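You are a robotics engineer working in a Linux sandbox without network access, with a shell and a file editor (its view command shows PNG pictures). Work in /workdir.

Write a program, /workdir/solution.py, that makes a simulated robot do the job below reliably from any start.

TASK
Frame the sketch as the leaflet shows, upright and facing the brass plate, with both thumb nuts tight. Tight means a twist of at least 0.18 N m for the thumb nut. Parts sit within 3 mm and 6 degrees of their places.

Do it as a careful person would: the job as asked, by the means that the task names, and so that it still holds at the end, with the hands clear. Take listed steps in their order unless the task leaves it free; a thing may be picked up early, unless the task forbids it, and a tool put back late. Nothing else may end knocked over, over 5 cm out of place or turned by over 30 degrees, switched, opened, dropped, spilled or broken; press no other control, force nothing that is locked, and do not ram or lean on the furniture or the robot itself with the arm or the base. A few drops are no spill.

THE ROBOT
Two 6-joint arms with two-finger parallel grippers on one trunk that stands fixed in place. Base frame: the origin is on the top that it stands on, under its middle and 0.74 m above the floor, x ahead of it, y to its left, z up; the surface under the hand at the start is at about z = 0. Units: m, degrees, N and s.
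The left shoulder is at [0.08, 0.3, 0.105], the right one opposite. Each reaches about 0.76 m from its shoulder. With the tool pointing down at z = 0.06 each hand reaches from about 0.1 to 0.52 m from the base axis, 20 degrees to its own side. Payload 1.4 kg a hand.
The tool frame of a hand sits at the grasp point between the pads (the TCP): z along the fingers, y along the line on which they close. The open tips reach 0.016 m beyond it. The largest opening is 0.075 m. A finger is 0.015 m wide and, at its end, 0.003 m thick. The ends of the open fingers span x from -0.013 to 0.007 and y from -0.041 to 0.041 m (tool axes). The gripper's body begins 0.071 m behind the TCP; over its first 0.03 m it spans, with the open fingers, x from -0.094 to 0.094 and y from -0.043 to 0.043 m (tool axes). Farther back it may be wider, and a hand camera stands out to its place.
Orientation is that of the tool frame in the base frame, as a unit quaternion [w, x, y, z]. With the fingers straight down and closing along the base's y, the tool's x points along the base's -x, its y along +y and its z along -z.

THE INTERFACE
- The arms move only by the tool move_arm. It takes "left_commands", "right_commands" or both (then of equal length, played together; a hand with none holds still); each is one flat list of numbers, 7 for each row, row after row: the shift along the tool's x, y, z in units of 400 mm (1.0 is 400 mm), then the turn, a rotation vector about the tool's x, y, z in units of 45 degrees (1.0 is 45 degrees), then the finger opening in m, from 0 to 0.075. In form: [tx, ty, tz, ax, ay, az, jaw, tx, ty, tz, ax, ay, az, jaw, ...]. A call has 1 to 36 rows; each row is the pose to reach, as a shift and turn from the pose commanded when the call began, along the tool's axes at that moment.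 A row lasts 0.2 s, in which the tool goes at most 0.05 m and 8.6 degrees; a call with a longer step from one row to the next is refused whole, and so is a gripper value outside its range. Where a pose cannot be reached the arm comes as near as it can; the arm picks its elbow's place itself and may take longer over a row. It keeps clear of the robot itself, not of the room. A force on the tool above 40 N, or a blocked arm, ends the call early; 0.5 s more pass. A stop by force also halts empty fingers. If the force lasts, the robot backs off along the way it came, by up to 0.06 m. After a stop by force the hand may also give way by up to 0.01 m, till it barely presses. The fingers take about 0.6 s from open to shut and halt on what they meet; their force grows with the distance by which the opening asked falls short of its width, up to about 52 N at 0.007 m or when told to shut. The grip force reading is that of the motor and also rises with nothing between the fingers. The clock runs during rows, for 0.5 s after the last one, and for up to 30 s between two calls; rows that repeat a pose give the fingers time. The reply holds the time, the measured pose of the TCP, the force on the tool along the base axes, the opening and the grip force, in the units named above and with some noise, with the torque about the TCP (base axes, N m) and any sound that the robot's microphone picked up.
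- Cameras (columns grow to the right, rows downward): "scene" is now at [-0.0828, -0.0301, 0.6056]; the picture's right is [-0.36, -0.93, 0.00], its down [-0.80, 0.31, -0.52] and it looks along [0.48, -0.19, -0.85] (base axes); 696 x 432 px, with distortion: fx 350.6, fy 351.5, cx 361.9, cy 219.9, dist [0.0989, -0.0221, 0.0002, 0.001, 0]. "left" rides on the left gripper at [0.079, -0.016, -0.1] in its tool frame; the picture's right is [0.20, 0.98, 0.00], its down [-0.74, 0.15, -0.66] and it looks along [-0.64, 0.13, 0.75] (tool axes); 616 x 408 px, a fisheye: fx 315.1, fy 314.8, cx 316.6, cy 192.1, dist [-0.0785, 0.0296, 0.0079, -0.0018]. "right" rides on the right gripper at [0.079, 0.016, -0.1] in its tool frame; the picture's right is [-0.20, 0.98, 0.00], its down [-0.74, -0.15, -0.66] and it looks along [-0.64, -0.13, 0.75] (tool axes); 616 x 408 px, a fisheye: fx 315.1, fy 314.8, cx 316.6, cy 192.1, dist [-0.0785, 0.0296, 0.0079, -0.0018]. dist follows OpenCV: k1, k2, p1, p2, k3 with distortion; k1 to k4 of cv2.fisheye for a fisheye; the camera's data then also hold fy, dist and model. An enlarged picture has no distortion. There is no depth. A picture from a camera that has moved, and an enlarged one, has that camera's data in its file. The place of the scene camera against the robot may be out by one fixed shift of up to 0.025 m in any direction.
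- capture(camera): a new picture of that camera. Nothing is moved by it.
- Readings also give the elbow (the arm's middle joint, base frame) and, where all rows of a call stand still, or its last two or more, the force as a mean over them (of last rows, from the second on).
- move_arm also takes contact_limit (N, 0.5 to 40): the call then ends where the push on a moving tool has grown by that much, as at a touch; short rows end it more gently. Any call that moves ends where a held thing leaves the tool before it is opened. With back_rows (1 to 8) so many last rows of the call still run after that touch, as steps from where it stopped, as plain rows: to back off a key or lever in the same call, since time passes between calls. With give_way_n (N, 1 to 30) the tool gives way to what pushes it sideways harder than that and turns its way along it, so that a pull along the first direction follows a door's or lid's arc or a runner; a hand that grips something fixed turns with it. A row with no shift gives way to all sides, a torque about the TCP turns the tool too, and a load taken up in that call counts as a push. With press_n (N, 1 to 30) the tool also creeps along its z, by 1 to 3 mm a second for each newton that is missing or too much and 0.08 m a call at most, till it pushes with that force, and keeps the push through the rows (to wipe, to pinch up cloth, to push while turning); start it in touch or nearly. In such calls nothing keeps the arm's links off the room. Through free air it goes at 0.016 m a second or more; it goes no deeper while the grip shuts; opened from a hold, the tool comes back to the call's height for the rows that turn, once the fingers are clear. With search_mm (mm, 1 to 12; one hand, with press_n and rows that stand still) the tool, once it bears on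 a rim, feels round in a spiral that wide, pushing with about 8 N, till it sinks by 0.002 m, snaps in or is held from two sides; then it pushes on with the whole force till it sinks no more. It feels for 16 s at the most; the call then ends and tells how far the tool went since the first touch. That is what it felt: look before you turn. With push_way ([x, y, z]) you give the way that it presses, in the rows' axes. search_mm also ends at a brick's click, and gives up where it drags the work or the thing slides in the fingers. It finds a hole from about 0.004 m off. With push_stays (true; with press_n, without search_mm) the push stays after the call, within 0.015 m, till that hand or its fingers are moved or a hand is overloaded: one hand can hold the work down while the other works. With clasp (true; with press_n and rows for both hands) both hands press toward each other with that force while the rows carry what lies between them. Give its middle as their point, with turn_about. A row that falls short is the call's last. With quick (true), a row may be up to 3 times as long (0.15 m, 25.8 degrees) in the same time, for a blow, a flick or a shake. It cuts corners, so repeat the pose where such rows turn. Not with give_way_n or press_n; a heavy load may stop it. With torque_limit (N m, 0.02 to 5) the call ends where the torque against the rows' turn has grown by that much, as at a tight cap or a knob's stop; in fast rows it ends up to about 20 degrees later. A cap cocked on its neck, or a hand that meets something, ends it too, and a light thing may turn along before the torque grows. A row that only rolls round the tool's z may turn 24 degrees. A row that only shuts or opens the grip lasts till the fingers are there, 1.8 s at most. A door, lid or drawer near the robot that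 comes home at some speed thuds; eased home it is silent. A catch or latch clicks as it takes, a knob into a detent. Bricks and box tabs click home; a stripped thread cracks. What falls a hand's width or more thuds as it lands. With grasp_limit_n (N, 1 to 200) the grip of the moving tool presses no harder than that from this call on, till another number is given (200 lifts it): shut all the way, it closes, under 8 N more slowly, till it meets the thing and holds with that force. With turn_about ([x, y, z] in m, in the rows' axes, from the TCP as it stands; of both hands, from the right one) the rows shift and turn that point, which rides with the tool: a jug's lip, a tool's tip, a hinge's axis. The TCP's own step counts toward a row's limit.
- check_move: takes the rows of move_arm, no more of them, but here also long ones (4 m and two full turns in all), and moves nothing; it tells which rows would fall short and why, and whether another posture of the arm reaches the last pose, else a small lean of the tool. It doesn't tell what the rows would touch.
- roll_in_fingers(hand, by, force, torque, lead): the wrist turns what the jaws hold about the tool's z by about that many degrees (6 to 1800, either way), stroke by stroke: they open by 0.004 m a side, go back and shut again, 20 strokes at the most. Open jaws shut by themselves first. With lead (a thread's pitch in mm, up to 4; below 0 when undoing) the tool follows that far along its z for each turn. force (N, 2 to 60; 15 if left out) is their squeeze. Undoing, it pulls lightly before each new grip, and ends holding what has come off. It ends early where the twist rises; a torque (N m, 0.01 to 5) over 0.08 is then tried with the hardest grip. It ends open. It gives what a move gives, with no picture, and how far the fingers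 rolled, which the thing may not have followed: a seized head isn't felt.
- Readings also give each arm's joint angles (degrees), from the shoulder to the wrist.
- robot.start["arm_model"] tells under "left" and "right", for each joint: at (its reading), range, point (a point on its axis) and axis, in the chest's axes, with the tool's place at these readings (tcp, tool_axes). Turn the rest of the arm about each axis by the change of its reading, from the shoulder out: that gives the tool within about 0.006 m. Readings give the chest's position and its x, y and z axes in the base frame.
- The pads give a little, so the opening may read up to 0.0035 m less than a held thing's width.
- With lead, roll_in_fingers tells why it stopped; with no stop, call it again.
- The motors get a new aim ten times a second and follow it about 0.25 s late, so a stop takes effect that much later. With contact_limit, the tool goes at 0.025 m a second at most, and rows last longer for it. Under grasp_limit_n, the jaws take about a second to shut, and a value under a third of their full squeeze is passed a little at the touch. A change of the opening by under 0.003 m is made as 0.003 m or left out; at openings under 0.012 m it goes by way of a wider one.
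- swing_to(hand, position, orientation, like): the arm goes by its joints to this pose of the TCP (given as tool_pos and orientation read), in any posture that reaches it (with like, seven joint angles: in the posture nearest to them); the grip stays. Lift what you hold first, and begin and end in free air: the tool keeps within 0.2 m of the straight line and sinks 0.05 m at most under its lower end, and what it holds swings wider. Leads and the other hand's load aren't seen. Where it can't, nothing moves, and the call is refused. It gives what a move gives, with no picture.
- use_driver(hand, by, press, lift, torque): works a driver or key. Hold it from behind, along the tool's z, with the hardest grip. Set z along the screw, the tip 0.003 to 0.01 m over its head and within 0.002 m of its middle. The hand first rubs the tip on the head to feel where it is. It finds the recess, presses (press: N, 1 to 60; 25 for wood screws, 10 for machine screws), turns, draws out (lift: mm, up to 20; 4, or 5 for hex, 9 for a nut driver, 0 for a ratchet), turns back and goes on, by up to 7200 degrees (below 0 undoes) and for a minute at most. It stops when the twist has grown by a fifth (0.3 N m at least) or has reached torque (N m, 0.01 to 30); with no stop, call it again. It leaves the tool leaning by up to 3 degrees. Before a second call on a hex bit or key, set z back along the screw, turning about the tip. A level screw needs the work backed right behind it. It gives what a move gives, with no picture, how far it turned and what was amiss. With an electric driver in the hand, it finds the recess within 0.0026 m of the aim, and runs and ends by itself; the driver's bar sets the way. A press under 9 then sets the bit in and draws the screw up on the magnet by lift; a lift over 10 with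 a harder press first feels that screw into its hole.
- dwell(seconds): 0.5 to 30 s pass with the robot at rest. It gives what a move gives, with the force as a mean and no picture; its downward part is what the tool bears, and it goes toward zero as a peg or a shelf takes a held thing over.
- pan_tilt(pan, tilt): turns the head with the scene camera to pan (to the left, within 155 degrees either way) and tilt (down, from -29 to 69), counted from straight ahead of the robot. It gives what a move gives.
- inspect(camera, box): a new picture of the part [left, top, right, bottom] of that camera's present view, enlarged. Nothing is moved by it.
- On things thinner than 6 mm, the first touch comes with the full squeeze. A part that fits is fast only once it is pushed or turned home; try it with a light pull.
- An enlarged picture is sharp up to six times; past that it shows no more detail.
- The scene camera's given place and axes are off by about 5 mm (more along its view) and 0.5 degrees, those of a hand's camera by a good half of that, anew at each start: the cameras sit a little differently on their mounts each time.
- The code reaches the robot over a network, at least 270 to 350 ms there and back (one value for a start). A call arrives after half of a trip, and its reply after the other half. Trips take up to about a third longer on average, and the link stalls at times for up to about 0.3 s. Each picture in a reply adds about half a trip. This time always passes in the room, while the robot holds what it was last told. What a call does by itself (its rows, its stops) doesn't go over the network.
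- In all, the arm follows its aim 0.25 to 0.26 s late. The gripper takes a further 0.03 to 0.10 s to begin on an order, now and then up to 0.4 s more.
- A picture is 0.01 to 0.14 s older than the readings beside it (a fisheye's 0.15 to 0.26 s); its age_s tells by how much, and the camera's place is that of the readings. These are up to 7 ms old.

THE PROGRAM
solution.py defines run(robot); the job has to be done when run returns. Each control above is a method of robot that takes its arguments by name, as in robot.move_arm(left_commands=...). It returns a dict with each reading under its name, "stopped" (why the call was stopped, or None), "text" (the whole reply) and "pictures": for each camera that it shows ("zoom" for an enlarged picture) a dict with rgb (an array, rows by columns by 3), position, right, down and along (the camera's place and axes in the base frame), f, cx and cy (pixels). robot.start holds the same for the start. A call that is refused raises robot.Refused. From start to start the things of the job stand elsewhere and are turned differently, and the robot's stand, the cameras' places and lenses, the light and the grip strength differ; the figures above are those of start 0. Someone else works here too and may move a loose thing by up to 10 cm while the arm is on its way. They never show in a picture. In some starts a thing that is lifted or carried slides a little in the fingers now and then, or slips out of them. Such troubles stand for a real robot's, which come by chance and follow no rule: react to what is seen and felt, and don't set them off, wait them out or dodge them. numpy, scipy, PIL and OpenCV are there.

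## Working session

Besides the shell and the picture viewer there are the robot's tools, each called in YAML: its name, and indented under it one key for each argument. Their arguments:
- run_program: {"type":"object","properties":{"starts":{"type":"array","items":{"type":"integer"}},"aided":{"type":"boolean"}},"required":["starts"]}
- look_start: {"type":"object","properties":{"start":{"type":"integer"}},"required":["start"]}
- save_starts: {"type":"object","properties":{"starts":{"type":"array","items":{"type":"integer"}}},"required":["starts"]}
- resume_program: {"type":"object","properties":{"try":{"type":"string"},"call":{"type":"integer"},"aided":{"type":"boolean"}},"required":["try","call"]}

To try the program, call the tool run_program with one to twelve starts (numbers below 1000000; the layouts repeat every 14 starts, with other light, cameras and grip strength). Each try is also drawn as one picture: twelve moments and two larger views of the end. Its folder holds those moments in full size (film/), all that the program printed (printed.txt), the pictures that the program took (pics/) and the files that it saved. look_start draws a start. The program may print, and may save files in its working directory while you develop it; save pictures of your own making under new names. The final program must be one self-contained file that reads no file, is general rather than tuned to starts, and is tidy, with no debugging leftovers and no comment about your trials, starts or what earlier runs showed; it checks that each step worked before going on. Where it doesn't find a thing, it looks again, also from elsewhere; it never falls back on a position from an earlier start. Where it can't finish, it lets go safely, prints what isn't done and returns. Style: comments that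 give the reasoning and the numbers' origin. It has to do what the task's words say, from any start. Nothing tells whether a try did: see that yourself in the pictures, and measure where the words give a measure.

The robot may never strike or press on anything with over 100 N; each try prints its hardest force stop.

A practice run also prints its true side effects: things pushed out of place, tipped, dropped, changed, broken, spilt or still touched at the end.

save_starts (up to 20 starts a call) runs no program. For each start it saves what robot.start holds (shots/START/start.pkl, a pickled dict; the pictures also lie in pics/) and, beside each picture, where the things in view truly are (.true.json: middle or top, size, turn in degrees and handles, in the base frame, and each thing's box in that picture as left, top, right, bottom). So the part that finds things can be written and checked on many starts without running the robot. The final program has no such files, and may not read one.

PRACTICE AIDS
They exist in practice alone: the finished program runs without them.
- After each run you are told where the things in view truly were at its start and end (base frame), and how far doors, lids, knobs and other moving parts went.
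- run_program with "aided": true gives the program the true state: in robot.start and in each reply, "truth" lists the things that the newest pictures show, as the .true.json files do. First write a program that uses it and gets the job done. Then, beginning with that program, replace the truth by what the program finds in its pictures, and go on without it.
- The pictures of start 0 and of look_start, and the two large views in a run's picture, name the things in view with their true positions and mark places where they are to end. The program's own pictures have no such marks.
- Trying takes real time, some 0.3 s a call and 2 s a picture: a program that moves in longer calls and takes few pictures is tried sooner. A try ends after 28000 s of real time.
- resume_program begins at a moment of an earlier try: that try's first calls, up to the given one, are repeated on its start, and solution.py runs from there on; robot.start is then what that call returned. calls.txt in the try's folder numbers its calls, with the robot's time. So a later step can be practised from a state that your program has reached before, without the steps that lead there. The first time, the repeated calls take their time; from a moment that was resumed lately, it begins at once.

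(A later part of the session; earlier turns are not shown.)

```bash
cd /workdir; cat src/30_belief.py src/40_pictures.py
```

```text
# ---------------------------------------------------------------- what is where
# The readings are several degrees and millimetres off, and the parts fit within one millimetre.
# So one Kalman filter holds the errors of arms and cameras together with the parts' poses.
# Everything that has a pose is a node: locate() gives that pose and how it moves with the state.

def spread(shift_mm, turn_deg):
    """Six standard deviations for a pose."""
    return np.r_[np.broadcast_to(shift_mm, 3) * MM, np.broadcast_to(turn_deg, 3) * DEG]


class Belief:
    def __init__(self):
        self.x, self.P = np.zeros(0), np.zeros((0, 0))

    def add(self, sigmas):
        block = slice(len(self.x), len(self.x) + len(sigmas))
        self.x, self.P = np.pad(self.x, (0, len(sigmas))), np.pad(self.P, (0, len(sigmas)))
        self.loosen(block, sigmas)
        return block

    def loosen(self, block, sigmas):
        self.P[block, block] += np.diag(np.square(sigmas))

    def fade(self, block, keep, sigmas):
        """Keeps that share of what is known of the block and draws the rest anew."""
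        keep = np.broadcast_to(keep, len(sigmas))
        self.x[block] *= keep
        self.P[block] *= keep[:, None]
        self.P[:, block] *= keep
        self.loosen(block, sigmas * np.sqrt(1 - keep ** 2))

    def update(self, node, viewer, misfit):
        """misfit(pose of node as viewer sees it) gives residuals of unit spread and their slopes."""
        prior = self.x.copy()
        for _ in range(3):
            M, H = relation(node, viewer)
            residuals, slopes = misfit(M)
            weight = slopes.T @ slopes
            gain = self.P @ H.T @ np.linalg.inv(np.eye(6) + weight @ H @ self.P @ H.T)
            self.x = prior + gain @ (weight @ H @ (self.x - prior) - slopes.T @ residuals)
        self.P -= gain @ weight @ H @ self.P
        self.P = (self.P + self.P.T) / 2


def relation(node, viewer):
    """The node's pose in the viewer's axes, and how the state moves it along its own axes."""
    (M, J), (V, K) = node.locate(), viewer.locate()
    return inv(V) @ M, adjoint(inv(M)) @ (J - K)


class Node:
    """Something that rides on a parent node. The table is the node without a parent."""

    def __init__(self, belief, parent=None, local=np.eye(4), sigmas=np.zeros(6)):
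        self.belief, self.parent, self.local = belief, parent, local
        self.block = belief.add(sigmas)

    def locate(self):
        if self.parent is None:
            return np.eye(4), np.zeros((6, len(self.belief.x)))
        M, J = self.parent.locate()
        M = M @ self.local @ step(self.belief.x[self.block])
        J[:, self.block] += adjoint(M)
        return M, J

    @property
    def pose(self):
        return self.locate()[0]

    def seen_from(self, viewer):
        return inv(viewer.pose) @ self.pose

    def doubt(self, viewer):
        """Covariance of the pose relative to the viewer, along the node's own axes."""
        H = relation(self, viewer)[1]
        return H @ self.belief.P @ H.T

    def put(self, parent, local, sigmas=np.zeros(6)):
        """Starts anew from a guess."""
        self.parent, self.local = parent, local
        self.belief.fade(self.block, 0.0, sigmas)

    def hand_to(self, parent, twin=np.eye(4)):
        """Rides on that parent from now on, without moving. A twin gives a symmetric part other axes."""
        belief = self.belief
        M, H = relation(self, parent)
        self.parent, self.local, H = parent, M @ twin, adjoint(inv(twin)) @ H
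        belief.x[self.block] = 0
        belief.P[self.block] = H @ belief.P
        belief.P[:, self.block] = belief.P @ H.T

    def loosen(self, sigmas, axes=np.eye(4)):
        """It may have moved by that much, along axes that are given in its own."""
        root = adjoint(axes) * sigmas
        self.belief.P[self.block, self.block] += root @ root.T


class Tool(Node):
    """The true tool frame: each joint is off by a constant, by sag under load,
    by a bend that changes slowly with the posture, and by its play."""
    PLAY, BEND = np.full(6, 0.1 * DEG), np.full(6, 0.2 * DEG)

    def __init__(self, belief, hand):
        self.belief, self.hand = belief, hand
        self.q = None
        self.foot = belief.add(spread(12, (1, 1, 0.3)))
        self.offset = belief.add(np.array([1.5, 1.5, 1.5, 3, 3, 3]) * DEG)
        self.sag = belief.add(np.array([0, 0.1, 0.1, 0.3, 0.3, 0.3]) * DEG)   # per N m
        self.bend, self.play = belief.add(self.BEND), belief.add(self.PLAY)

    def read(self, q):
        if self.q is not None:
            moved = np.abs(q - self.q) / DEG
            self.belief.fade(self.play, np.exp(-moved / 2), self.PLAY)
            self.belief.fade(self.bend, np.exp(-(moved + moved[1:4].mean()) / 80), self.BEND)
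        self.q = q

    def error(self, q):
        x = self.belief.x
        return x[self.offset] + x[self.bend] + x[self.play] + x[self.sag] * gravity_load(link_frames(self.hand, q))

    def frames(self, q):
        """The true frames of links and tool at the readings q."""
        return step(self.belief.x[self.foot]) @ link_frames(self.hand, q + self.error(q))

    def readings_for(self, M):
        """The readings at which the tool truly has the poses M."""
        true = inverse(self.hand, inv(step(self.belief.x[self.foot])) @ M)
        return true - self.error(true - self.belief.x[self.offset])

    def locate(self):
        frames = self.frames(self.q)
        twists = joint_twists(frames)
        J = np.zeros((6, len(self.belief.x)))
        J[:, self.foot] = np.eye(6)
        J[:, self.offset] = J[:, self.bend] = J[:, self.play] = twists
        J[:, self.sag] = twists * gravity_load(frames)
        return frames[6], J


class Part(Node):
    """lift is the fingers' last stretch down to it, and its first way up."""

    def __init__(self, belief, name, shape, grips=(), lift=0.04, mass=0.04):
        super().__init__(belief)
        self.name, self.shape, self.grips, self.lift, self.mass = name, shape, grips, lift, mass
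        self.rock = np.eye(4)

    @property
    def found(self):
        return self.parent is not None and (not isinstance(self.parent, Part) or self.parent.found)

    @property
    def stance(self):
        """The pose that the closing fingers give it."""
        return self.pose @ self.rock

    def rest(self, M):
        """The pose M, moved over the table's origin."""
        return shift(*-apply(M, self.shape.middle)[:2]) @ M

    def slide(self, mm, degrees):
        """It may have moved that far over the table."""
        self.loosen(spread((mm, mm, 0.1), (0.05, 0.05, degrees)), pose(self.pose[:3, :3].T, self.shape.middle))

    def corners(self):
        return apply(self.pose, np.vstack([box_corners(*box) for box in self.shape.hull]))
# ---------------------------------------------------------------- pictures

def project(lens, P):
    """Pixels of points given in the camera's axes."""
    z = np.maximum(P[..., 2], 1e-3)
    x, y, k = P[..., 0] / z, P[..., 1] / z, lens.get("dist")
    if lens.get("model") == "fisheye":
        r = norm(P[..., :2]) + 1e-12
        angle = np.arctan2(r, P[..., 2])
        a = np.minimum(angle, 1.5) ** 2
        scale = angle * (1 + a * (k[0] + a * (k[1] + a * (k[2] + a * k[3])))) / r
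        x, y = P[..., 0] * scale, P[..., 1] * scale
    elif k is not None:
        a = np.minimum(x * x + y * y, 3.0)
        scale = 1 + a * (k[0] + a * (k[1] + a * k[4]))
        x, y = (x * scale + 2 * k[2] * x * y + k[3] * (a + 2 * x * x),
                y * scale + 2 * k[3] * x * y + k[2] * (a + 2 * y * y))
    # Whole pictures count cx and cy from the first pixel's corner, enlarged ones from its middle.
    uv = np.stack([lens["cx"] + lens["f"] * x, lens["cy"] + lens.get("fy", lens["f"]) * y], -1)
    return uv if k is None else uv - 0.5


def given_pose(data):
    u, _, vt = np.linalg.svd(np.array([data["right"], data["down"], data["along"]]).T)
    return pose(u @ vt, data["position"])


class Lens:
    """A camera's optics and frame size."""

    def __init__(self, data):
        self.data, self.size = data, np.array(data["rgb"].shape[1::-1])

    def pixels(self, M, points):
        return project(self.data, apply(M, points))

    def shows(self, M, points, border=5):
        P = apply(M, points)
        uv = project(self.data, P)
        # The fisheye's corners are black from about 62 degrees off its axis.
        return (uv > border).all(-1) & (uv < self.size - 1 - border).all(-1) & (P[..., 2] > 0.5 * norm(P))

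    def slopes(self, M, points):
        """How the pixels move with a small move of the part: (n, 2, 6)."""
        moved = self.pixels(np.array([M @ step(d) for d in 1e-5 * np.eye(6)]), points)
        return np.moveaxis(moved - self.pixels(M, points), 0, -1) / 1e-5


class Picture(Lens):
    """Colours are logarithms, so that neither the light's strength nor its cast matters."""

    def __init__(self, data, camera):
        super().__init__(data)
        self.camera = camera
        self.plain = cv2.GaussianBlur(data["rgb"].astype(np.float32), (0, 0), 0.6)
        self.log = np.log(self.plain + 8)
        red, green, blue = cv2.split(self.log)
        # Hue counts double, since shadows hardly change it.
        self.channels = cv2.merge([(red + green + blue) / 3, 2 * (red - green), 1.2 * (green - blue)])
        smooth = cv2.GaussianBlur(self.channels, (0, 0), 1.0)
        self.gradient = [cv2.Sobel(smooth, -1, *order) / 8 for order in ((1, 0), (0, 1))]
        self.grain = max(float(np.median(norm(self.gradient[0][::4, ::4]))), 0.002)

    def lookup(self, image, uv):
        u, v = np.moveaxis(np.clip(np.rint(uv), 0, self.size - 1).astype(int), -1, 0)
        return image[..., v, u]

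    def colours(self):
        """For each material, how much each pixel looks like it (0 to 1), judged against the bare table."""
        red, green, blue = cv2.split(cv2.GaussianBlur(self.log, (0, 0), 0.6) - self.camera.table_colour)
        redness, yellowness = red - green, green - blue

        def ramp(value, start, end):
            return np.clip((value - start) / (end - start), 0, 1)

        golden = ramp(yellowness - 1.3 * np.maximum(redness, 0.1), 0.1, 0.3)
        return {"brass": golden * ramp(redness, 0.02, 0.08),
                "wood": ramp(redness, 0.07, 0.14) * (1 - golden),
                "slate": ramp(yellowness, -0.01, -0.05) * ramp(green, -0.1, -0.25) * ramp(abs(redness), 0.12, 0.07)}

    def edge_distances(self):
        """For eight directions of the normal, each pixel's distance to such an edge."""
        gx, gy = self.gradient
        xx, yy, xy = (np.einsum("ijk,ijk->ij", a, b) for a, b in ((gx, gx), (gy, gy), (gx, gy)))
        strength = np.sqrt(np.hypot(xx - yy, 2 * xy))
        direction = np.arctan2(2 * xy, xx - yy) / 2 / np.pi * 8
        edge = (strength > 3.5 * self.grain) & (strength > 0.7 * cv2.dilate(strength, np.ones((3, 3))))
        off = [~(edge & (abs((direction - k + 4) % 8 - 4) < 0.9)) for k in range(8)]
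        return np.array([cv2.distanceTransform(mask.astype(np.uint8), cv2.DIST_L2, 3) for mask in off])

    def nearest_edges(self, uv, normals, reach):
        """Offset along each normal to the likeliest edge within reach, and a weight for its strength."""
        offsets, rows = np.arange(-reach - 5, reach + 5.01, 0.5), np.arange(len(uv))

        def slopes(image):
            profile = 0
            for along in (-3, -1.5, 0, 1.5, 3):
                start = uv + along * normals[:, ::-1] * (1, -1)
                line = (start[:, None] + offsets[:, None] * normals[:, None]).astype(np.float32)
                profile = profile + cv2.remap(image, line, None, cv2.INTER_LINEAR, borderMode=cv2.BORDER_REPLICATE)
            return norm(gaussian_filter1d(profile / 5, 1.6, axis=1, order=1)) * 2

        slope = slopes(self.channels) / self.grain
        peak = (slope >= np.roll(slope, 1, 1)) & (slope > np.roll(slope, -1, 1)) & (abs(offsets) <= reach)
        best = (peak * np.minimum(slope, 8 + slope / 8) * np.exp(-(offsets / reach) ** 2)).argmax(1)
        weight = np.clip((slope[rows, best] - 1.5) / 2.5, 0, 1) * peak[rows, best]
        # The logarithm draws a blurred edge toward its dark side; its true place shows in the plain values.
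        slope, best = slopes(self.plain), np.clip(best, 5, len(offsets) - 6)
        for _ in range(3):
            best = best + np.argmax([slope[rows, best + k] for k in (-1, 0, 1)], 0) - 1
        before, here, after = (slope[rows, best + k] for k in (-1, 0, 1))
        between_samples = (before - after) / np.minimum(before - 2 * here + after, -1e-6) / 4
        return offsets[best] + np.clip(between_samples, -0.25, 0.25), weight


def behind_boxes(points, eye, boxes):
    """Whether the line from each point to the eye passes through a box; a box doesn't hide its own edges."""
    rays = eye - points
    rays[abs(rays) < 1e-9] = 1e-9
    hidden = np.zeros(len(points), bool)
    for lo, hi in boxes:
        a, b = (lo + 0.2 * MM - points) / rays, (hi - 0.2 * MM - points) / rays
        enter, leave = np.minimum(a, b).max(1), np.maximum(a, b).min(1)
        hidden |= (leave > np.maximum(enter, 0)) & (enter < 1)
    return hidden


def behind_balls(points, eye, balls):
    rays, centres = points - eye, balls[:, :3] - eye
    length = norm(rays)[:, None]
    along = np.clip(rays @ centres.T / length, 0, length)
    return ((centres ** 2).sum(1) - 2 * along * (rays @ centres.T / length) + along ** 2 < balls[:, 3] ** 2).any(1)


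# ---------------------------------------------------------------- matching a shape to a picture

class Match:
    """Lays a part's edges on a picture. M is the part's pose in the camera's axes;
    hidden(points in the camera's axes) tells what other things cover."""

    def __init__(self, picture, shape, M, hidden):
        self.picture, self.shape, self.M = picture, shape, M
        eye = inv(M)[:3, 3]
        samples = shape.edges_from(eye)
        samples = samples[picture.shows(M, samples[:, :3])]
        per_mm = norm(self.runs(samples))
        spacing = np.clip(per_mm.sum() / 400, 2.5, 8)
        samples = samples[np.diff(np.cumsum(per_mm) // spacing, prepend=0) > 0]
        covered = behind_boxes(samples[:, :3], eye, shape.boxes) | hidden(apply(M, samples[:, :3]))
        self.samples = samples[~covered]
        self.points = self.samples[:, :3]
        self.lengths = np.maximum(norm(self.runs(self.samples)), spacing)
        # Edges that fall nearly on one line in the picture share one vote.
        uv, normals = picture.pixels(M, self.points), self.normals()
        apart = uv[:, None] - uv
        across = abs(np.einsum("ijk,ik->ij", apart, normals))
        along = np.maximum(1 - norm(apart) / 10, 0) * (across < 2.5) * (abs(normals @ normals.T) > 0.9)
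        self.votes = (along * (self.samples[:, 12, None] == self.samples[:, 12])).sum(1) / np.maximum(along.sum(1), 1e-9)

    @staticmethod
    def all_in_view(shape, M):
        points = shape.edges_from(inv(M)[:3, 3])[:, :3]
        return points[~behind_boxes(points, inv(M)[:3, 3], shape.boxes)]

    def runs(self, samples):
        ends = [self.picture.pixels(self.M, samples[:, :3] + k * MM * samples[:, 3:6]) for k in (-0.5, 0.5)]
        return ends[1] - ends[0]

    def normals(self):
        runs = self.runs(self.samples)
        return runs[:, ::-1] * (-1, 1) / (norm(runs)[:, None] + 1e-9)

    def guesses(self, doubt, hidden, count=4):
        """A few likely poses: random tries within the doubt, narrowed round by round about the best."""
        picture, rng = self.picture, np.random.default_rng(0)
        chosen = np.unique(np.linspace(0, len(self.points) - 1, 160).astype(int))
        inner = self.inner_points(hidden)
        points = np.vstack([self.points[chosen], inner])
        direction = np.rint(heading(self.normals()[chosen]) / np.pi * 8).astype(int) % 8
        root = np.linalg.cholesky(doubt + 1e-12 * np.eye(6))
        slopes = picture.slopes(self.M, points) @ root
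        variances, modes = np.linalg.eigh(np.einsum("nij,nik->jk", slopes, slopes) / len(points))
        sizes = np.sqrt(np.maximum(variances, 1e-6))       # pixels moved by one standard deviation
        if sizes.max() < 1:
            return [self.M]
        start, slopes = picture.pixels(self.M, points), (slopes @ modes).reshape(-1, 6)
        tries, tolerance, n = rng.normal(size=(2500, 6)) * 1.4, max(sizes.max() / 3, 1.2), len(chosen)
        while True:
            uv = start + (tries @ slopes.T).reshape(len(tries), -1, 2)
            inside = ((uv > 0) & (uv < picture.size)).all(-1)
            u, v = np.moveaxis(np.clip(np.rint(uv[:, :n]), 0, picture.size - 1).astype(int), -1, 0)
            near = 1 / (1 + (picture.edge_distances[direction, v, u] / tolerance) ** 2)
            merit = np.average(np.where(inside[:, :n], near, 0.35), 1, self.votes[chosen]) - 0.003 * (tries ** 2).sum(1)
            if len(inner):
                coloured = picture.lookup(picture.colours[self.shape.colour], uv[:, n:])
                merit += 0.7 * np.where(inside[:, n:], coloured, 0.6).mean(1)
            last, best = tolerance < 1.5, []
            order = tries[np.argsort(-merit)[:600]]
            while len(order) and len(best) < (count if last else 25):
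                best.append(order[0])
                order = order[norm((order - order[0]) * sizes) > (2.5 if last else 0.8 * tolerance)]
            if last:
                return [self.M @ step(root @ modes @ z) for z in best]
            tolerance /= 1.8
            jitter = rng.normal(size=(50, len(best), 6)) * np.minimum(1.2 * tolerance / sizes, 0.6)
            jitter[0] = 0
            tries = (np.array(best) + jitter).reshape(-1, 6)

    def inner_points(self, hidden):
        """Points within the part that should show its colour."""
        if self.shape.colour is None:
            return np.zeros((0, 3))
        lo, hi = self.shape.boxes[0]
        points = lo + (hi - lo) * np.random.default_rng(0).uniform(0.05, 0.95, (60, 3))
        return points[self.picture.shows(self.M, points) & ~hidden(apply(self.M, points))]

    def colour_share(self, hidden):
        uv = self.picture.pixels(self.M, self.inner_points(hidden))
        return self.picture.lookup(self.picture.colours[self.shape.colour], uv).mean() if len(uv) > 5 else 1.0

    def marks_seen(self):
        if len(self.shape.brass_marks) == 0:
            return 0.0
        uv = self.picture.pixels(self.M, self.shape.brass_marks)
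        return self.picture.lookup(self.picture.colours["brass"], uv).mean()

    def convinces(self, hidden):
        return self.quality + 0.5 * min(self.colour_share(hidden), 0.4) > 0.65 and self.surprise < 45

    def refine(self, expected, doubt):
        """Gauss-Newton on the distances to the nearest edges, with the expected pose as a prior."""
        firmness = np.linalg.inv(doubt + 1e-12 * np.eye(6))
        edge = np.unique(self.samples[:, 12], return_inverse=True)[1]
        # Bevels and contact shadows put a whole edge off by about 0.15 mm, however many samples it has.
        bias = 0.25 + 0.15 * MM * self.picture.data["f"] / norm(apply(self.M, self.points))
        for reach in (5, 4, 3, 2.5):
            uv, self.normal = self.picture.pixels(self.M, self.points), self.normals()
            offset, strength = self.picture.nearest_edges(uv, self.normal, reach)
            self.target = uv + offset[:, None] * self.normal
            for _ in range(2):
                fits = self.votes ** 2 * strength / (1 + (self.distances(self.M) / (bias + reach / 8)) ** 2) ** 2
                self.weight = np.sqrt(fits / (0.5 + np.bincount(edge, fits)[edge] * bias ** 2 / 2))
                residuals, slopes = self.misfit(self.M)
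                pull = firmness @ unstep(inv(expected) @ self.M)
                self.M = self.M @ step(-np.linalg.solve(slopes.T @ slopes + firmness, slopes.T @ residuals + pull))
        moved = unstep(inv(expected) @ self.M)
        self.surprise = moved @ firmness @ moved
        self.fits = strength * np.exp(-0.5 * (self.distances(self.M) / (bias + 0.5)) ** 2)
        self.quality = np.average(self.fits, weights=self.votes)
        self.explained = ((self.fits - 0.4) * self.votes * self.lengths).sum()   # pixels of edge found, less those missed
        return self

    def distances(self, M):
        return ((self.picture.pixels(M, self.points) - self.target) * self.normal).sum(1)

    def misfit(self, M):
        slopes = np.einsum("ni,nij->nj", self.normal, self.picture.slopes(M, self.points))
        return self.weight * self.distances(M), self.weight[:, None] * slopes


def best_match(picture, shape, M, doubt, hidden):
    """The best fit near the expected pose M, or None if too little of the part is in view."""
    first = Match(picture, shape, M, hidden)
    if len(first.points) < 12:
        return None
    matches = [Match(picture, shape, guess, hidden) for guess in first.guesses(doubt, hidden)]
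    matches = [match.refine(M, doubt) for match in matches if len(match.points) >= 12]
    return max(matches, key=lambda match: match.quality - 0.004 * match.surprise, default=None)
```

```bash
cd /workdir; cat src/50_arm.py src/60_scene.py
```

```text
# ---------------------------------------------------------------- the arm
# Its bulk is a set of balls (x, y, z, radius), fitted to its outline in pictures.

def finger_balls():
    """One finger, a flat triangle that thickens toward the palm, with its pad at y = 0."""
    balls = []
    for z, x0, x1, thick in ((14, -6, 6, 4), (9, -10, 7, 4.5), (3, -14, 7, 6), (-4, -20, 8, 7.5), (-13, -30, 9, 10),
                             (-24, -42, 9, 14), (-37, -60, 10, 19), (-50, -80, 11, 24), (-64, -94, 11, 28)):
        r = thick / 2
        balls += [(x, r, z, r) for x in np.linspace(x0 + r, x1 - r, int((x1 - x0) / (1.7 * r)) + 1)]
    return np.array(balls) * MM


FINGER = finger_balls()
PALM = np.array([(x, y, -82, 21) for x in (-74, -53, -32, -11) for y in (-24, 0, 24)]
                + [(-44, 0, z, 32) for z in (-115, -145, -175)] + [(-78, 0, -102, 22)]) * MM
CAMERA = np.array([(88, 17, -112, 18)] + [(x, 8 + x / 10, -119, 9) for x in (0, 16, 32, 48, 64)]) * MM
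LIMBS = [np.array(balls) * MM for balls in (
    [(0, 0, -75, 55), (20, 0, -10, 60)],
    [(0, 0, 264, 60), (0, 0, 215, 56)] + [(0, 0, z, 42) for z in (165, 125, 85, 45)],
    [(-55, 0, 40, 56)] + [(-60, 0, z, 40) for z in (90, 130, 170, 210)] + [(-60, 0, 245, 48)],
    [(0, 0, 40, 42), (-45, 0, 74, 40), (-72, 0, 74, 42)])]
POLE = np.array([(0, 0, 0, 62)] + [(-0.28 * z, 0, z, 30) for z in range(50, 450, 35)]) * MM   # it carries the head
PLATE = np.array([(x, y, -117, 28) for x in (-18, 18) for y in (-82, -55, 55, 82)]) * MM      # under an arm's foot

# A slowly moving joint trails its command by this much, and by 0.14 degrees more for each N m that it bears.
FRICTION = np.array([0.45, 0.17, 0.15, 0.75, 0.8, 0.68]) * DEG
STIFFNESS = np.array([80, 80, 80, 10, 10, 10])   # N m a radian, from the sag under a known weight
OPEN = 0.075


class Trouble(Exception):
    """A step went wrong, but may be tried again."""


class Stopped(Trouble):
    """The robot ended a move early."""


class Camera(Node):
    def __init__(self, name, data, parent, local, sigmas):
        super().__init__(parent.belief, parent, local, sigmas)
        self.name, self.lens, self.table_colour = name, Lens(data), None


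class Arm:
    def __init__(self, robot, belief, hand):
        self.robot, self.hand = robot, hand
        self.tool = Tool(belief, hand)
        self.note(robot.start)
        self.aim = self.q             # the joint angles last commanded
        self.trim = np.zeros(6)       # what a command needs on top to end where it says
        self.jaw = min(self.width, OPEN)
        self.load = None
        data = robot.start["pictures"][hand]
        self.camera = Camera(hand, data, self.tool, inv(forward(hand, self.q)) @ given_pose(data), spread((2.5, 2.5, 5), 0.35))

    @property
    def q(self):
        return self.tool.q

    def note(self, reply):
        j = np.array(reply[self.hand + "_joint angles"])
        mirror = -1 if self.hand == "left" else 1
        q = np.array([mirror * j[0], j[1], j[3], j[4], mirror * (j[5] - 90), mirror * j[6]]) * DEG
        # The angles are rounded more coarsely than the TCP's place, so the latter corrects them.
        frames = link_frames(self.hand, q)
        slopes = (adjoint(shift(*-frames[6, :3, 3])) @ joint_twists(frames))[:3]
        miss = reply[self.hand + "_tool_pos"] - frames[6, :3, 3]
        self.tool.read(q + slopes.T @ np.linalg.solve(slopes @ slopes.T + 0.01 * np.eye(3), miss))
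        self.width, self.reply = reply[self.hand + "_width"], reply

    def hand_balls(self, width):
        """Fingers first, in the tool's axes."""
        finger, mirror = FINGER + np.multiply.outer(width, [(0, 0.5, 0, 0)]), (1, -1, 1, 1)
        rest = np.vstack([PALM, CAMERA * (mirror if self.hand == "left" else 1)])
        return np.concatenate([finger, finger * mirror, np.broadcast_to(rest, finger.shape[:-2] + rest.shape)], -2)

    def balls(self, q, width):
        """The hand's balls, then the limbs' from the wrist back to the foot. The width may be one for each posture."""
        frames = self.tool.frames(q)
        groups = [(6, self.hand_balls(width))] + list(enumerate(LIMBS))[::-1]
        centres = np.concatenate([apply(frames[..., link, :, :], balls[..., :3]) for link, balls in groups], -2)
        return centres, np.concatenate([self.hand_balls(0), *LIMBS[::-1]])[:, 3]

    @property
    def foot(self):
        return self.tool.frames(self.q)[0, :3, 3]

    def give(self, q):
        """How far the soft joints yield to the weight in the hand."""
        if self.load is None:
            return 0 * q
        frames = link_frames(self.hand, q)
        middle = apply(frames[..., 6, :, :] @ self.load.local, [self.load.shape.middle])
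        torque = np.cross(middle - frames[..., :6, :3, 3], -9.81 * self.load.mass * EZ)
        return (torque * joint_axes(frames)).sum(-1) / STIFFNESS

    def play(self, path, **options):
        """Commands one row for each set of joint angles."""
        path = np.array(path)
        stops = np.vstack([self.aim, path + self.trim - self.give(path)])
        poses = forward(self.hand, stops)
        moves = np.array([unstep(M) for M in inv(poses[:-1]) @ poses[1:]])
        counts = np.maximum(norm(moves[:, :3]) / 0.047, norm(moves[:, 3:]) / (8.2 * DEG)).astype(int) + 1   # a row's limits
        path = np.vstack([np.linspace(a, b, n + 1)[1:] for a, b, n in zip(stops, stops[1:], counts)])
        while len(path):
            moves = np.array([unstep(M) for M in inv(forward(self.hand, self.aim)) @ forward(self.hand, path[:36])])
            # A rotation vector wraps round at a half turn, so a call ends well before that.
            moves = moves[np.maximum.accumulate(norm(moves[:, 3:])) < 120 * DEG]
            rows = np.c_[moves[:, :3] / 0.4, moves[:, 3:] / (45 * DEG), np.full(len(moves), self.jaw)]
            try:
                reply = self.robot.move_arm(**{self.hand + "_commands": rows.ravel().tolist()}, **options)
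            except self.robot.Refused as refusal:
                raise Trouble(f"a move was refused ({refusal})")
            self.note(reply)
            self.aim, path = path[len(moves) - 1], path[len(moves):]
            if reply["stopped"]:
                self.lose_aim()
                raise Stopped(reply["stopped"])

    def lose_aim(self):
        """After a stop the robot has set a command of its own. The motors' effort tells how far off that lies."""
        frames = link_frames(self.hand, self.q)
        effort = np.r_[self.reply[self.hand + "_contact_force"], self.reply[self.hand + "_torque"]]
        self.aim = self.q - effort @ adjoint(shift(*-frames[6, :3, 3])) @ joint_twists(frames) / STIFFNESS

    @property
    def wanted(self):
        """The readings that the present command stands for."""
        return self.aim - self.trim + self.give(self.aim)

    def glide(self, *stops, pace=1.0):
        """Through these joint angles in free air, easing in and out at each."""
        path = [self.wanted]
        for stop in stops:
            start = path[-1]
            poses = forward(self.hand, np.linspace(start, stop, 9))
            moves = np.array([unstep(M) for M in inv(poses[:-1]) @ poses[1:]])
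            # At the eased move's fastest, a row goes 40 mm or turns 7 degrees.
            rows = 8 * np.pi / 2 * max(norm(moves[:, :3]).max() / 0.04, norm(moves[:, 3:]).max() / (7 * DEG))
            fractions = (1 - np.cos(np.linspace(0, np.pi, int(rows / pace) + 3)[1:])) / 2
            path += list(start + np.outer(fractions, stop - start))
        self.play(path[1:] + path[-1:])

    def friction(self, q):
        return FRICTION + 0.14 * DEG * abs(gravity_load(link_frames(self.hand, q)) + self.give(q) * STIFFNESS)

    def follow(self, path, **options):
        """Keeps close to a path of readings, each joint commanded ahead by its friction."""
        travel = np.gradient(np.vstack([self.q, path]), axis=0)[1:] * len(path)
        led = path + self.friction(path) * np.clip(travel / (0.4 * DEG), -1, 1)
        self.play([*led, *[led[-1]] * 4, path[-1]], **options)

    def straight(self, M, mm_a_row=6):
        """Takes the true tool along a straight line to the pose M."""
        move = unstep(inv(self.tool.pose) @ M)
        rows = int(max(norm(move[:3]) / (mm_a_row * MM), norm(move[3:]) / (mm_a_row * 0.5 * DEG))) + 2
        path = self.tool.readings_for(between(self.tool.pose, M, np.arange(1, rows + 1) / rows))
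        if range_left(path).min() < -1.5 * DEG:
            raise Trouble("a straight move is out of reach")
        self.follow(np.clip(path, Q_LOW, Q_HIGH))

    def settle(self, q, joints=6):
        """Friction would leave each joint up to a degree short. Rocking them about the goal, less and less,
        leaves about a tenth. What then remains is put down to the trim."""
        if abs(q - self.wanted).max() > 1.5 * DEG:
            self.glide(q)
        rocked = np.arange(6) < joints
        swings = np.convolve(np.repeat([1.5, -1.4, 1.3, -1.2, 1.1, -1, 0.9, -0.8, 0.7, -0.6, 0.5, 0], 3), [0.5, 0.5])[:36]
        self.play(q + np.outer(swings, np.maximum(self.friction(q) * (1.1, 0.8, 1.15, 1, 1.1, 1.3), 0.5 * DEG) * rocked))
        miss = (q - self.q) * rocked
        self.trim = np.clip(self.trim + np.where(abs(miss) > 0.25 * DEG, 0.85, 0.4) * miss, -2.5 * DEG, 2.5 * DEG)

    def point_slopes(self, point):
        """How each joint moves a point that rides with the tool: 3x6."""
        return (adjoint(shift(*-point)) @ joint_twists(self.tool.frames(self.q)))[:3]

    def dip(self, points, depths):
        """Lowers each point by at least its depth, by the shoulder alone. At the shoulder's height
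        that is straight down, and friction, which holds the other joints, can't lead it astray."""
        turn = max(-depth / self.point_slopes(point)[2, 1] for point, depth in zip(points, depths))
        self.follow(self.q + np.outer(np.linspace(0, turn, 7)[1:], np.eye(6)[1]))

    def rise(self, height):
        """Straight up by that much, or as far as the joints allow."""
        path = self.tool.readings_for(np.array([shift(z=z) @ self.tool.pose for z in np.linspace(0, height, 10)[1:]]))
        path = path[np.minimum.accumulate(range_left(path)) > min(range_left(self.q), 0) - 1.5 * DEG]
        if len(path):
            self.follow(np.clip(path, Q_LOW, Q_HIGH))

    def set_jaw(self, width):
        self.jaw = min(width, OPEN)
        self.play([self.wanted] * 4)
# ---------------------------------------------------------------- looking at the table

class Scene:
    """The robot, the parts, and the ways to find and measure them."""

    def __init__(self, robot):
        self.robot = robot
        belief = self.belief = Belief()
        self.table = Node(belief)
        self.arm, self.idle_arm = Arm(robot, belief, "right"), Arm(robot, belief, "left")
        data = robot.start["pictures"]["scene"]
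        self.head = Camera("scene", data, self.table, given_pose(data), spread((12, 12, 16), 0.6))
        self.base = Part(belief, "base", base_shape(), BASE_GRIPS, lift=0.05, mass=0.5)
        self.rack = Part(belief, "rack", rack_shape())
        self.rail = Part(belief, "top rail", rail_shape(), RAIL_GRIPS)
        self.sides = [Part(belief, "side", side_shape(), SIDE_GRIPS, lift=0.05) for _ in range(2)]
        self.nuts = [Part(belief, "thumb nut", nut_shape(), NUT_GRIPS) for _ in range(2)]
        self.sketch = Part(belief, "sketch", sheet_shape(None), sheet_grips(96, 82), lift=0.028)
        self.mount = Part(belief, "mount", sheet_shape(None, window=True), sheet_grips(96), lift=0.028)
        self.pane = Part(belief, "pane", sheet_shape(None), sheet_grips(96), lift=0.028)
        self.sheets = [self.sketch, self.mount, self.pane]
        for sheet in self.sheets:
            # It leans back in its slot by 3 degrees. Rocked forward, it spares the wrist twice that angle.
            sheet.rock = spin(0, 5 * DEG)
        self.loose = [self.base, self.rack, self.rail, *self.sides, *self.nuts]
        self.grip = None                     # on the part in the hand
        self.target = None                   # the seat that it is on its way to
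        self.setbacks = 0                    # in the step at hand
        self.bounds = np.array([0.44, 0.17])   # the x and y up to which the table holds nothing but the parts

    def parts(self):
        return [part for part in self.loose + self.sheets if part.found]

    # -- pictures

    def robot_balls(self):
        balls = [np.c_[arm.balls(arm.q, arm.width)] for arm in (self.arm, self.idle_arm)]
        return np.vstack(balls + [POLE])

    def balls_before(self, camera):
        """The robot's balls in the camera's axes, without those of the camera's own housing."""
        balls = self.robot_balls()
        balls[:, :3] = apply(inv(camera.pose), balls[:, :3])
        return balls[norm(balls[:, :3]) > balls[:, 3] + 0.02]

    def cover(self, camera, part):
        """A test for what the robot and the other parts hide from the camera. The pane hides nothing."""
        balls = self.balls_before(camera) + (0, 0, 0, 1 * MM)
        others = [(camera.seen_from(other), other.shape.boxes) for other in self.parts()
                  if other not in (part, self.pane)]

        def hidden(points):
            covered = behind_balls(points, np.zeros(3), balls)
            for M, boxes in others:
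                covered |= behind_boxes(apply(M, points), M[:3, 3], boxes)
            return covered
        return hidden

    def snap(self, camera):
        picture = Picture(self.robot.capture(camera=camera.name)["pictures"][camera.name], camera)
        if camera.table_colour is None:
            # Most of what lies ahead of the robot is bare table.
            spots = np.mgrid[0.05:0.4:0.01, -0.55:0.15:0.01, 0:1].reshape(3, -1).T
            M = inv(camera.pose)
            spots = spots[picture.shows(M, spots) & ~behind_balls(apply(M, spots), np.zeros(3), self.balls_before(camera))]
            u, v = picture.pixels(M, spots).astype(int).T
            camera.table_colour = np.median(picture.log[v, u], 0)
        return picture

    def zoom(self, camera, points, border=6):
        """An enlarged picture of these points of the room, or None if they aren't in view."""
        M, lens = inv(camera.pose), camera.lens
        points = points[lens.shows(M, points, border=0)]
        if len(points) == 0:
            return None
        uv = lens.pixels(M, points)
        middle, half = (uv.min(0) + uv.max(0)) / 2, np.maximum(np.ptp(uv, axis=0) / 2 + border, 30)
        box = np.r_[np.maximum(middle - half, 0), np.minimum(middle + half, lens.size)]
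        return Picture(self.robot.inspect(camera=camera.name, box=box.astype(int).tolist())["pictures"]["zoom"], camera)

    def in_view(self, camera, part):
        """The part's edges that the camera should see, as points of the room, one a millimetre."""
        M = part.seen_from(camera)
        points = part.shape.edges_from(inv(M)[:3, 3])[:, :3]
        points = points[camera.lens.shows(M, points)]
        covered = behind_boxes(points, inv(M)[:3, 3], part.shape.boxes) | self.cover(camera, part)(apply(M, points))
        return apply(part.pose, points[~covered])

    # -- measuring

    def measure(self, picture, part):
        """Takes the part's fit into the belief. True: it is there. False: it isn't. None: can't tell."""
        camera = picture.camera
        hidden = self.cover(camera, part)
        match = best_match(picture, part.shape, part.seen_from(camera), part.doubt(camera), hidden)
        if match is None:
            return None
        if not match.convinces(hidden):
            return False
        self.belief.update(part, camera, match.misfit)
        return True

    def look(self, camera, part, *others):
        """An enlarged picture of the part, in which the others are measured too."""
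        points = self.in_view(camera, part)
        if len(points) < 25:
            return None
        doubt = np.sqrt(np.linalg.eigvalsh(part.doubt(camera)[:3, :3]).max())
        border = 6 + 2.5 * doubt * camera.lens.data["f"] / norm(points - camera.pose[:3, 3]).mean()
        picture = self.zoom(camera, points, border)
        for other in others:
            self.measure(picture, other)
        return self.measure(picture, part)

    # -- finding

    def overview(self, camera):
        """A whole picture, kept with what is needed to search it later. Known parts in it set the camera right."""
        picture = self.snap(camera)
        for part in (self.base, self.rack, self.rail):
            if part.parent is self.table and len(self.in_view(camera, part)) > 300:
                self.measure(picture, part)
        picture.q, picture.free = self.arm.q, np.ones(picture.size[::-1], np.float32)
        balls = self.balls_before(camera)
        balls = balls[balls[:, 2] > 0.2 * norm(balls[:, :3])]
        for uv, ball in zip(picture.pixels(np.eye(4), balls[:, :3]), balls):
            rim = ball[:3] + 1.1 * ball[3] * np.vstack([np.eye(3), -np.eye(3)])
            radius = np.percentile(norm(picture.pixels(np.eye(4), rim) - uv), 70) + 3
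            cv2.circle(picture.free, uv.astype(int).tolist(), int(min(radius, 200)), 0, -1)
        return picture

    def viewpoint(self, picture):
        """Where that picture was taken from, by what is known now."""
        camera = picture.camera
        if camera is self.head:
            return camera.pose
        return self.arm.tool.frames(picture.q)[6] @ camera.seen_from(self.arm.tool)

    def candidates(self, part, pictures):
        """Poses on the table at which the part would cover pixels of its colour in all pictures."""
        cell, views = 4 * MM, []
        xs, ys = np.arange(-0.1, 0.56, cell), np.arange(-0.66, 0.3, cell)
        # The leaflet's drawings and the other work on the table have the parts' colours too.
        unlikely = np.add.outer(3 * np.maximum(xs - 0.44, 0), 2 * np.maximum(ys - 0.15, 0) + 3 * np.maximum(-0.56 - ys, 0))
        for picture in pictures:
            M, free = inv(self.viewpoint(picture)), picture.free.copy()
            for other in self.parts():
                for lo, hi in other.shape.hull if other is not part else ():
                    corners = apply(other.pose, box_corners(lo - 2 * MM, hi + 2 * MM))
                    if apply(M, corners)[:, 2].min() > 0.02:
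                        cv2.fillConvexPoly(free, cv2.convexHull(picture.pixels(M, corners).astype(np.int32)), 0)
            views.append((picture, M, free))
        found = []
        for toppled, rests in enumerate(part.shape.rests):
            length, width, height = np.ptp(apply(rests[0], part.shape.corners()), axis=0)
            seen, coloured = np.zeros((2, len(xs), len(ys)))
            for z in height * np.array([0.15, 0.5, 0.85]):
                grid = np.stack(np.meshgrid(xs, ys, z, indexing="ij"), -1)[:, :, 0]
                for picture, M, free in views:
                    uv = picture.pixels(M, grid)
                    weight = picture.shows(M, grid) * picture.lookup(free, uv) / 3
                    seen += weight
                    coloured += weight * picture.lookup(picture.colours[part.shape.colour], uv)
            reach = np.arange(-34, 35) * cell
            scores, yaws = [], np.arange(0, 180, 6 if length > 0.05 else 45) * DEG

            def share(area):
                area = area / area.sum()
                return cv2.filter2D(coloured, -1, area) / (cv2.filter2D(seen, -1, area) + 0.5)

            for yaw in yaws:
                along = np.add.outer(reach * np.cos(yaw), reach * np.sin(yaw))
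                across = np.add.outer(-reach * np.sin(yaw), reach * np.cos(yaw))
                outside = np.maximum(abs(along) - length / 2, abs(across) - width / 2)
                # Only the rim counts, since sheets may hide the middle; a floor or a door goes on beyond it.
                scores.append(share(abs(outside + 0.007) < 0.007) - 0.6 * share(abs(outside - 0.014) < 0.008))
            score, turn = np.max(scores, 0) - unlikely - 0.1 * toppled, np.argmax(scores, 0)
            for _ in range(4):
                i, j = np.unravel_index(score.argmax(), score.shape)
                found.append((score[i, j], on_table(xs[i], ys[j], yaws[turn[i, j]]), rests))
                score[np.hypot.outer(xs - xs[i], ys - ys[j]) < max(0.03, 0.4 * length)] = 0
        return [f for f in sorted(found, key=lambda f: -f[0]) if f[0] > 0.15]

    def confirm(self, part, spot, rests, camera):
        """Fits the part to an enlarged picture of a candidate, in each way that it could lie there."""
        shape = part.shape
        slim = np.ptp(apply(rests[0], shape.corners()), axis=0)[0] < 0.05   # its outline doesn't tell its turn

        def suppose(turn, rest):
            part.put(self.table, spot @ spin(2, turn * DEG) @ rest)
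            part.slide(6, 8 if slim else 4)

        suppose(0, rests[0])
        if len(self.in_view(camera, part)) > 0.6 * len(Match.all_in_view(shape, part.seen_from(camera))):
            picture, hidden, tried = self.zoom(camera, part.corners(), 16), self.cover(camera, part), []
            for way in itertools.product(np.arange(0, 360 / shape.turn_symmetry, 20 if slim else 180), rests):
                suppose(*way)
                tried.append((best_match(picture, shape, part.seen_from(camera), part.doubt(camera), hidden), way))
            match, way = max(tried, key=lambda t: t[0].explained * (1 + t[0].marks_seen()) if t[0] else -np.inf)
            if match and match.quality > 0.6 and match.convinces(hidden):
                suppose(*way)
                self.belief.update(part, camera, match.misfit)
                return True
        part.parent = None
        return False
```

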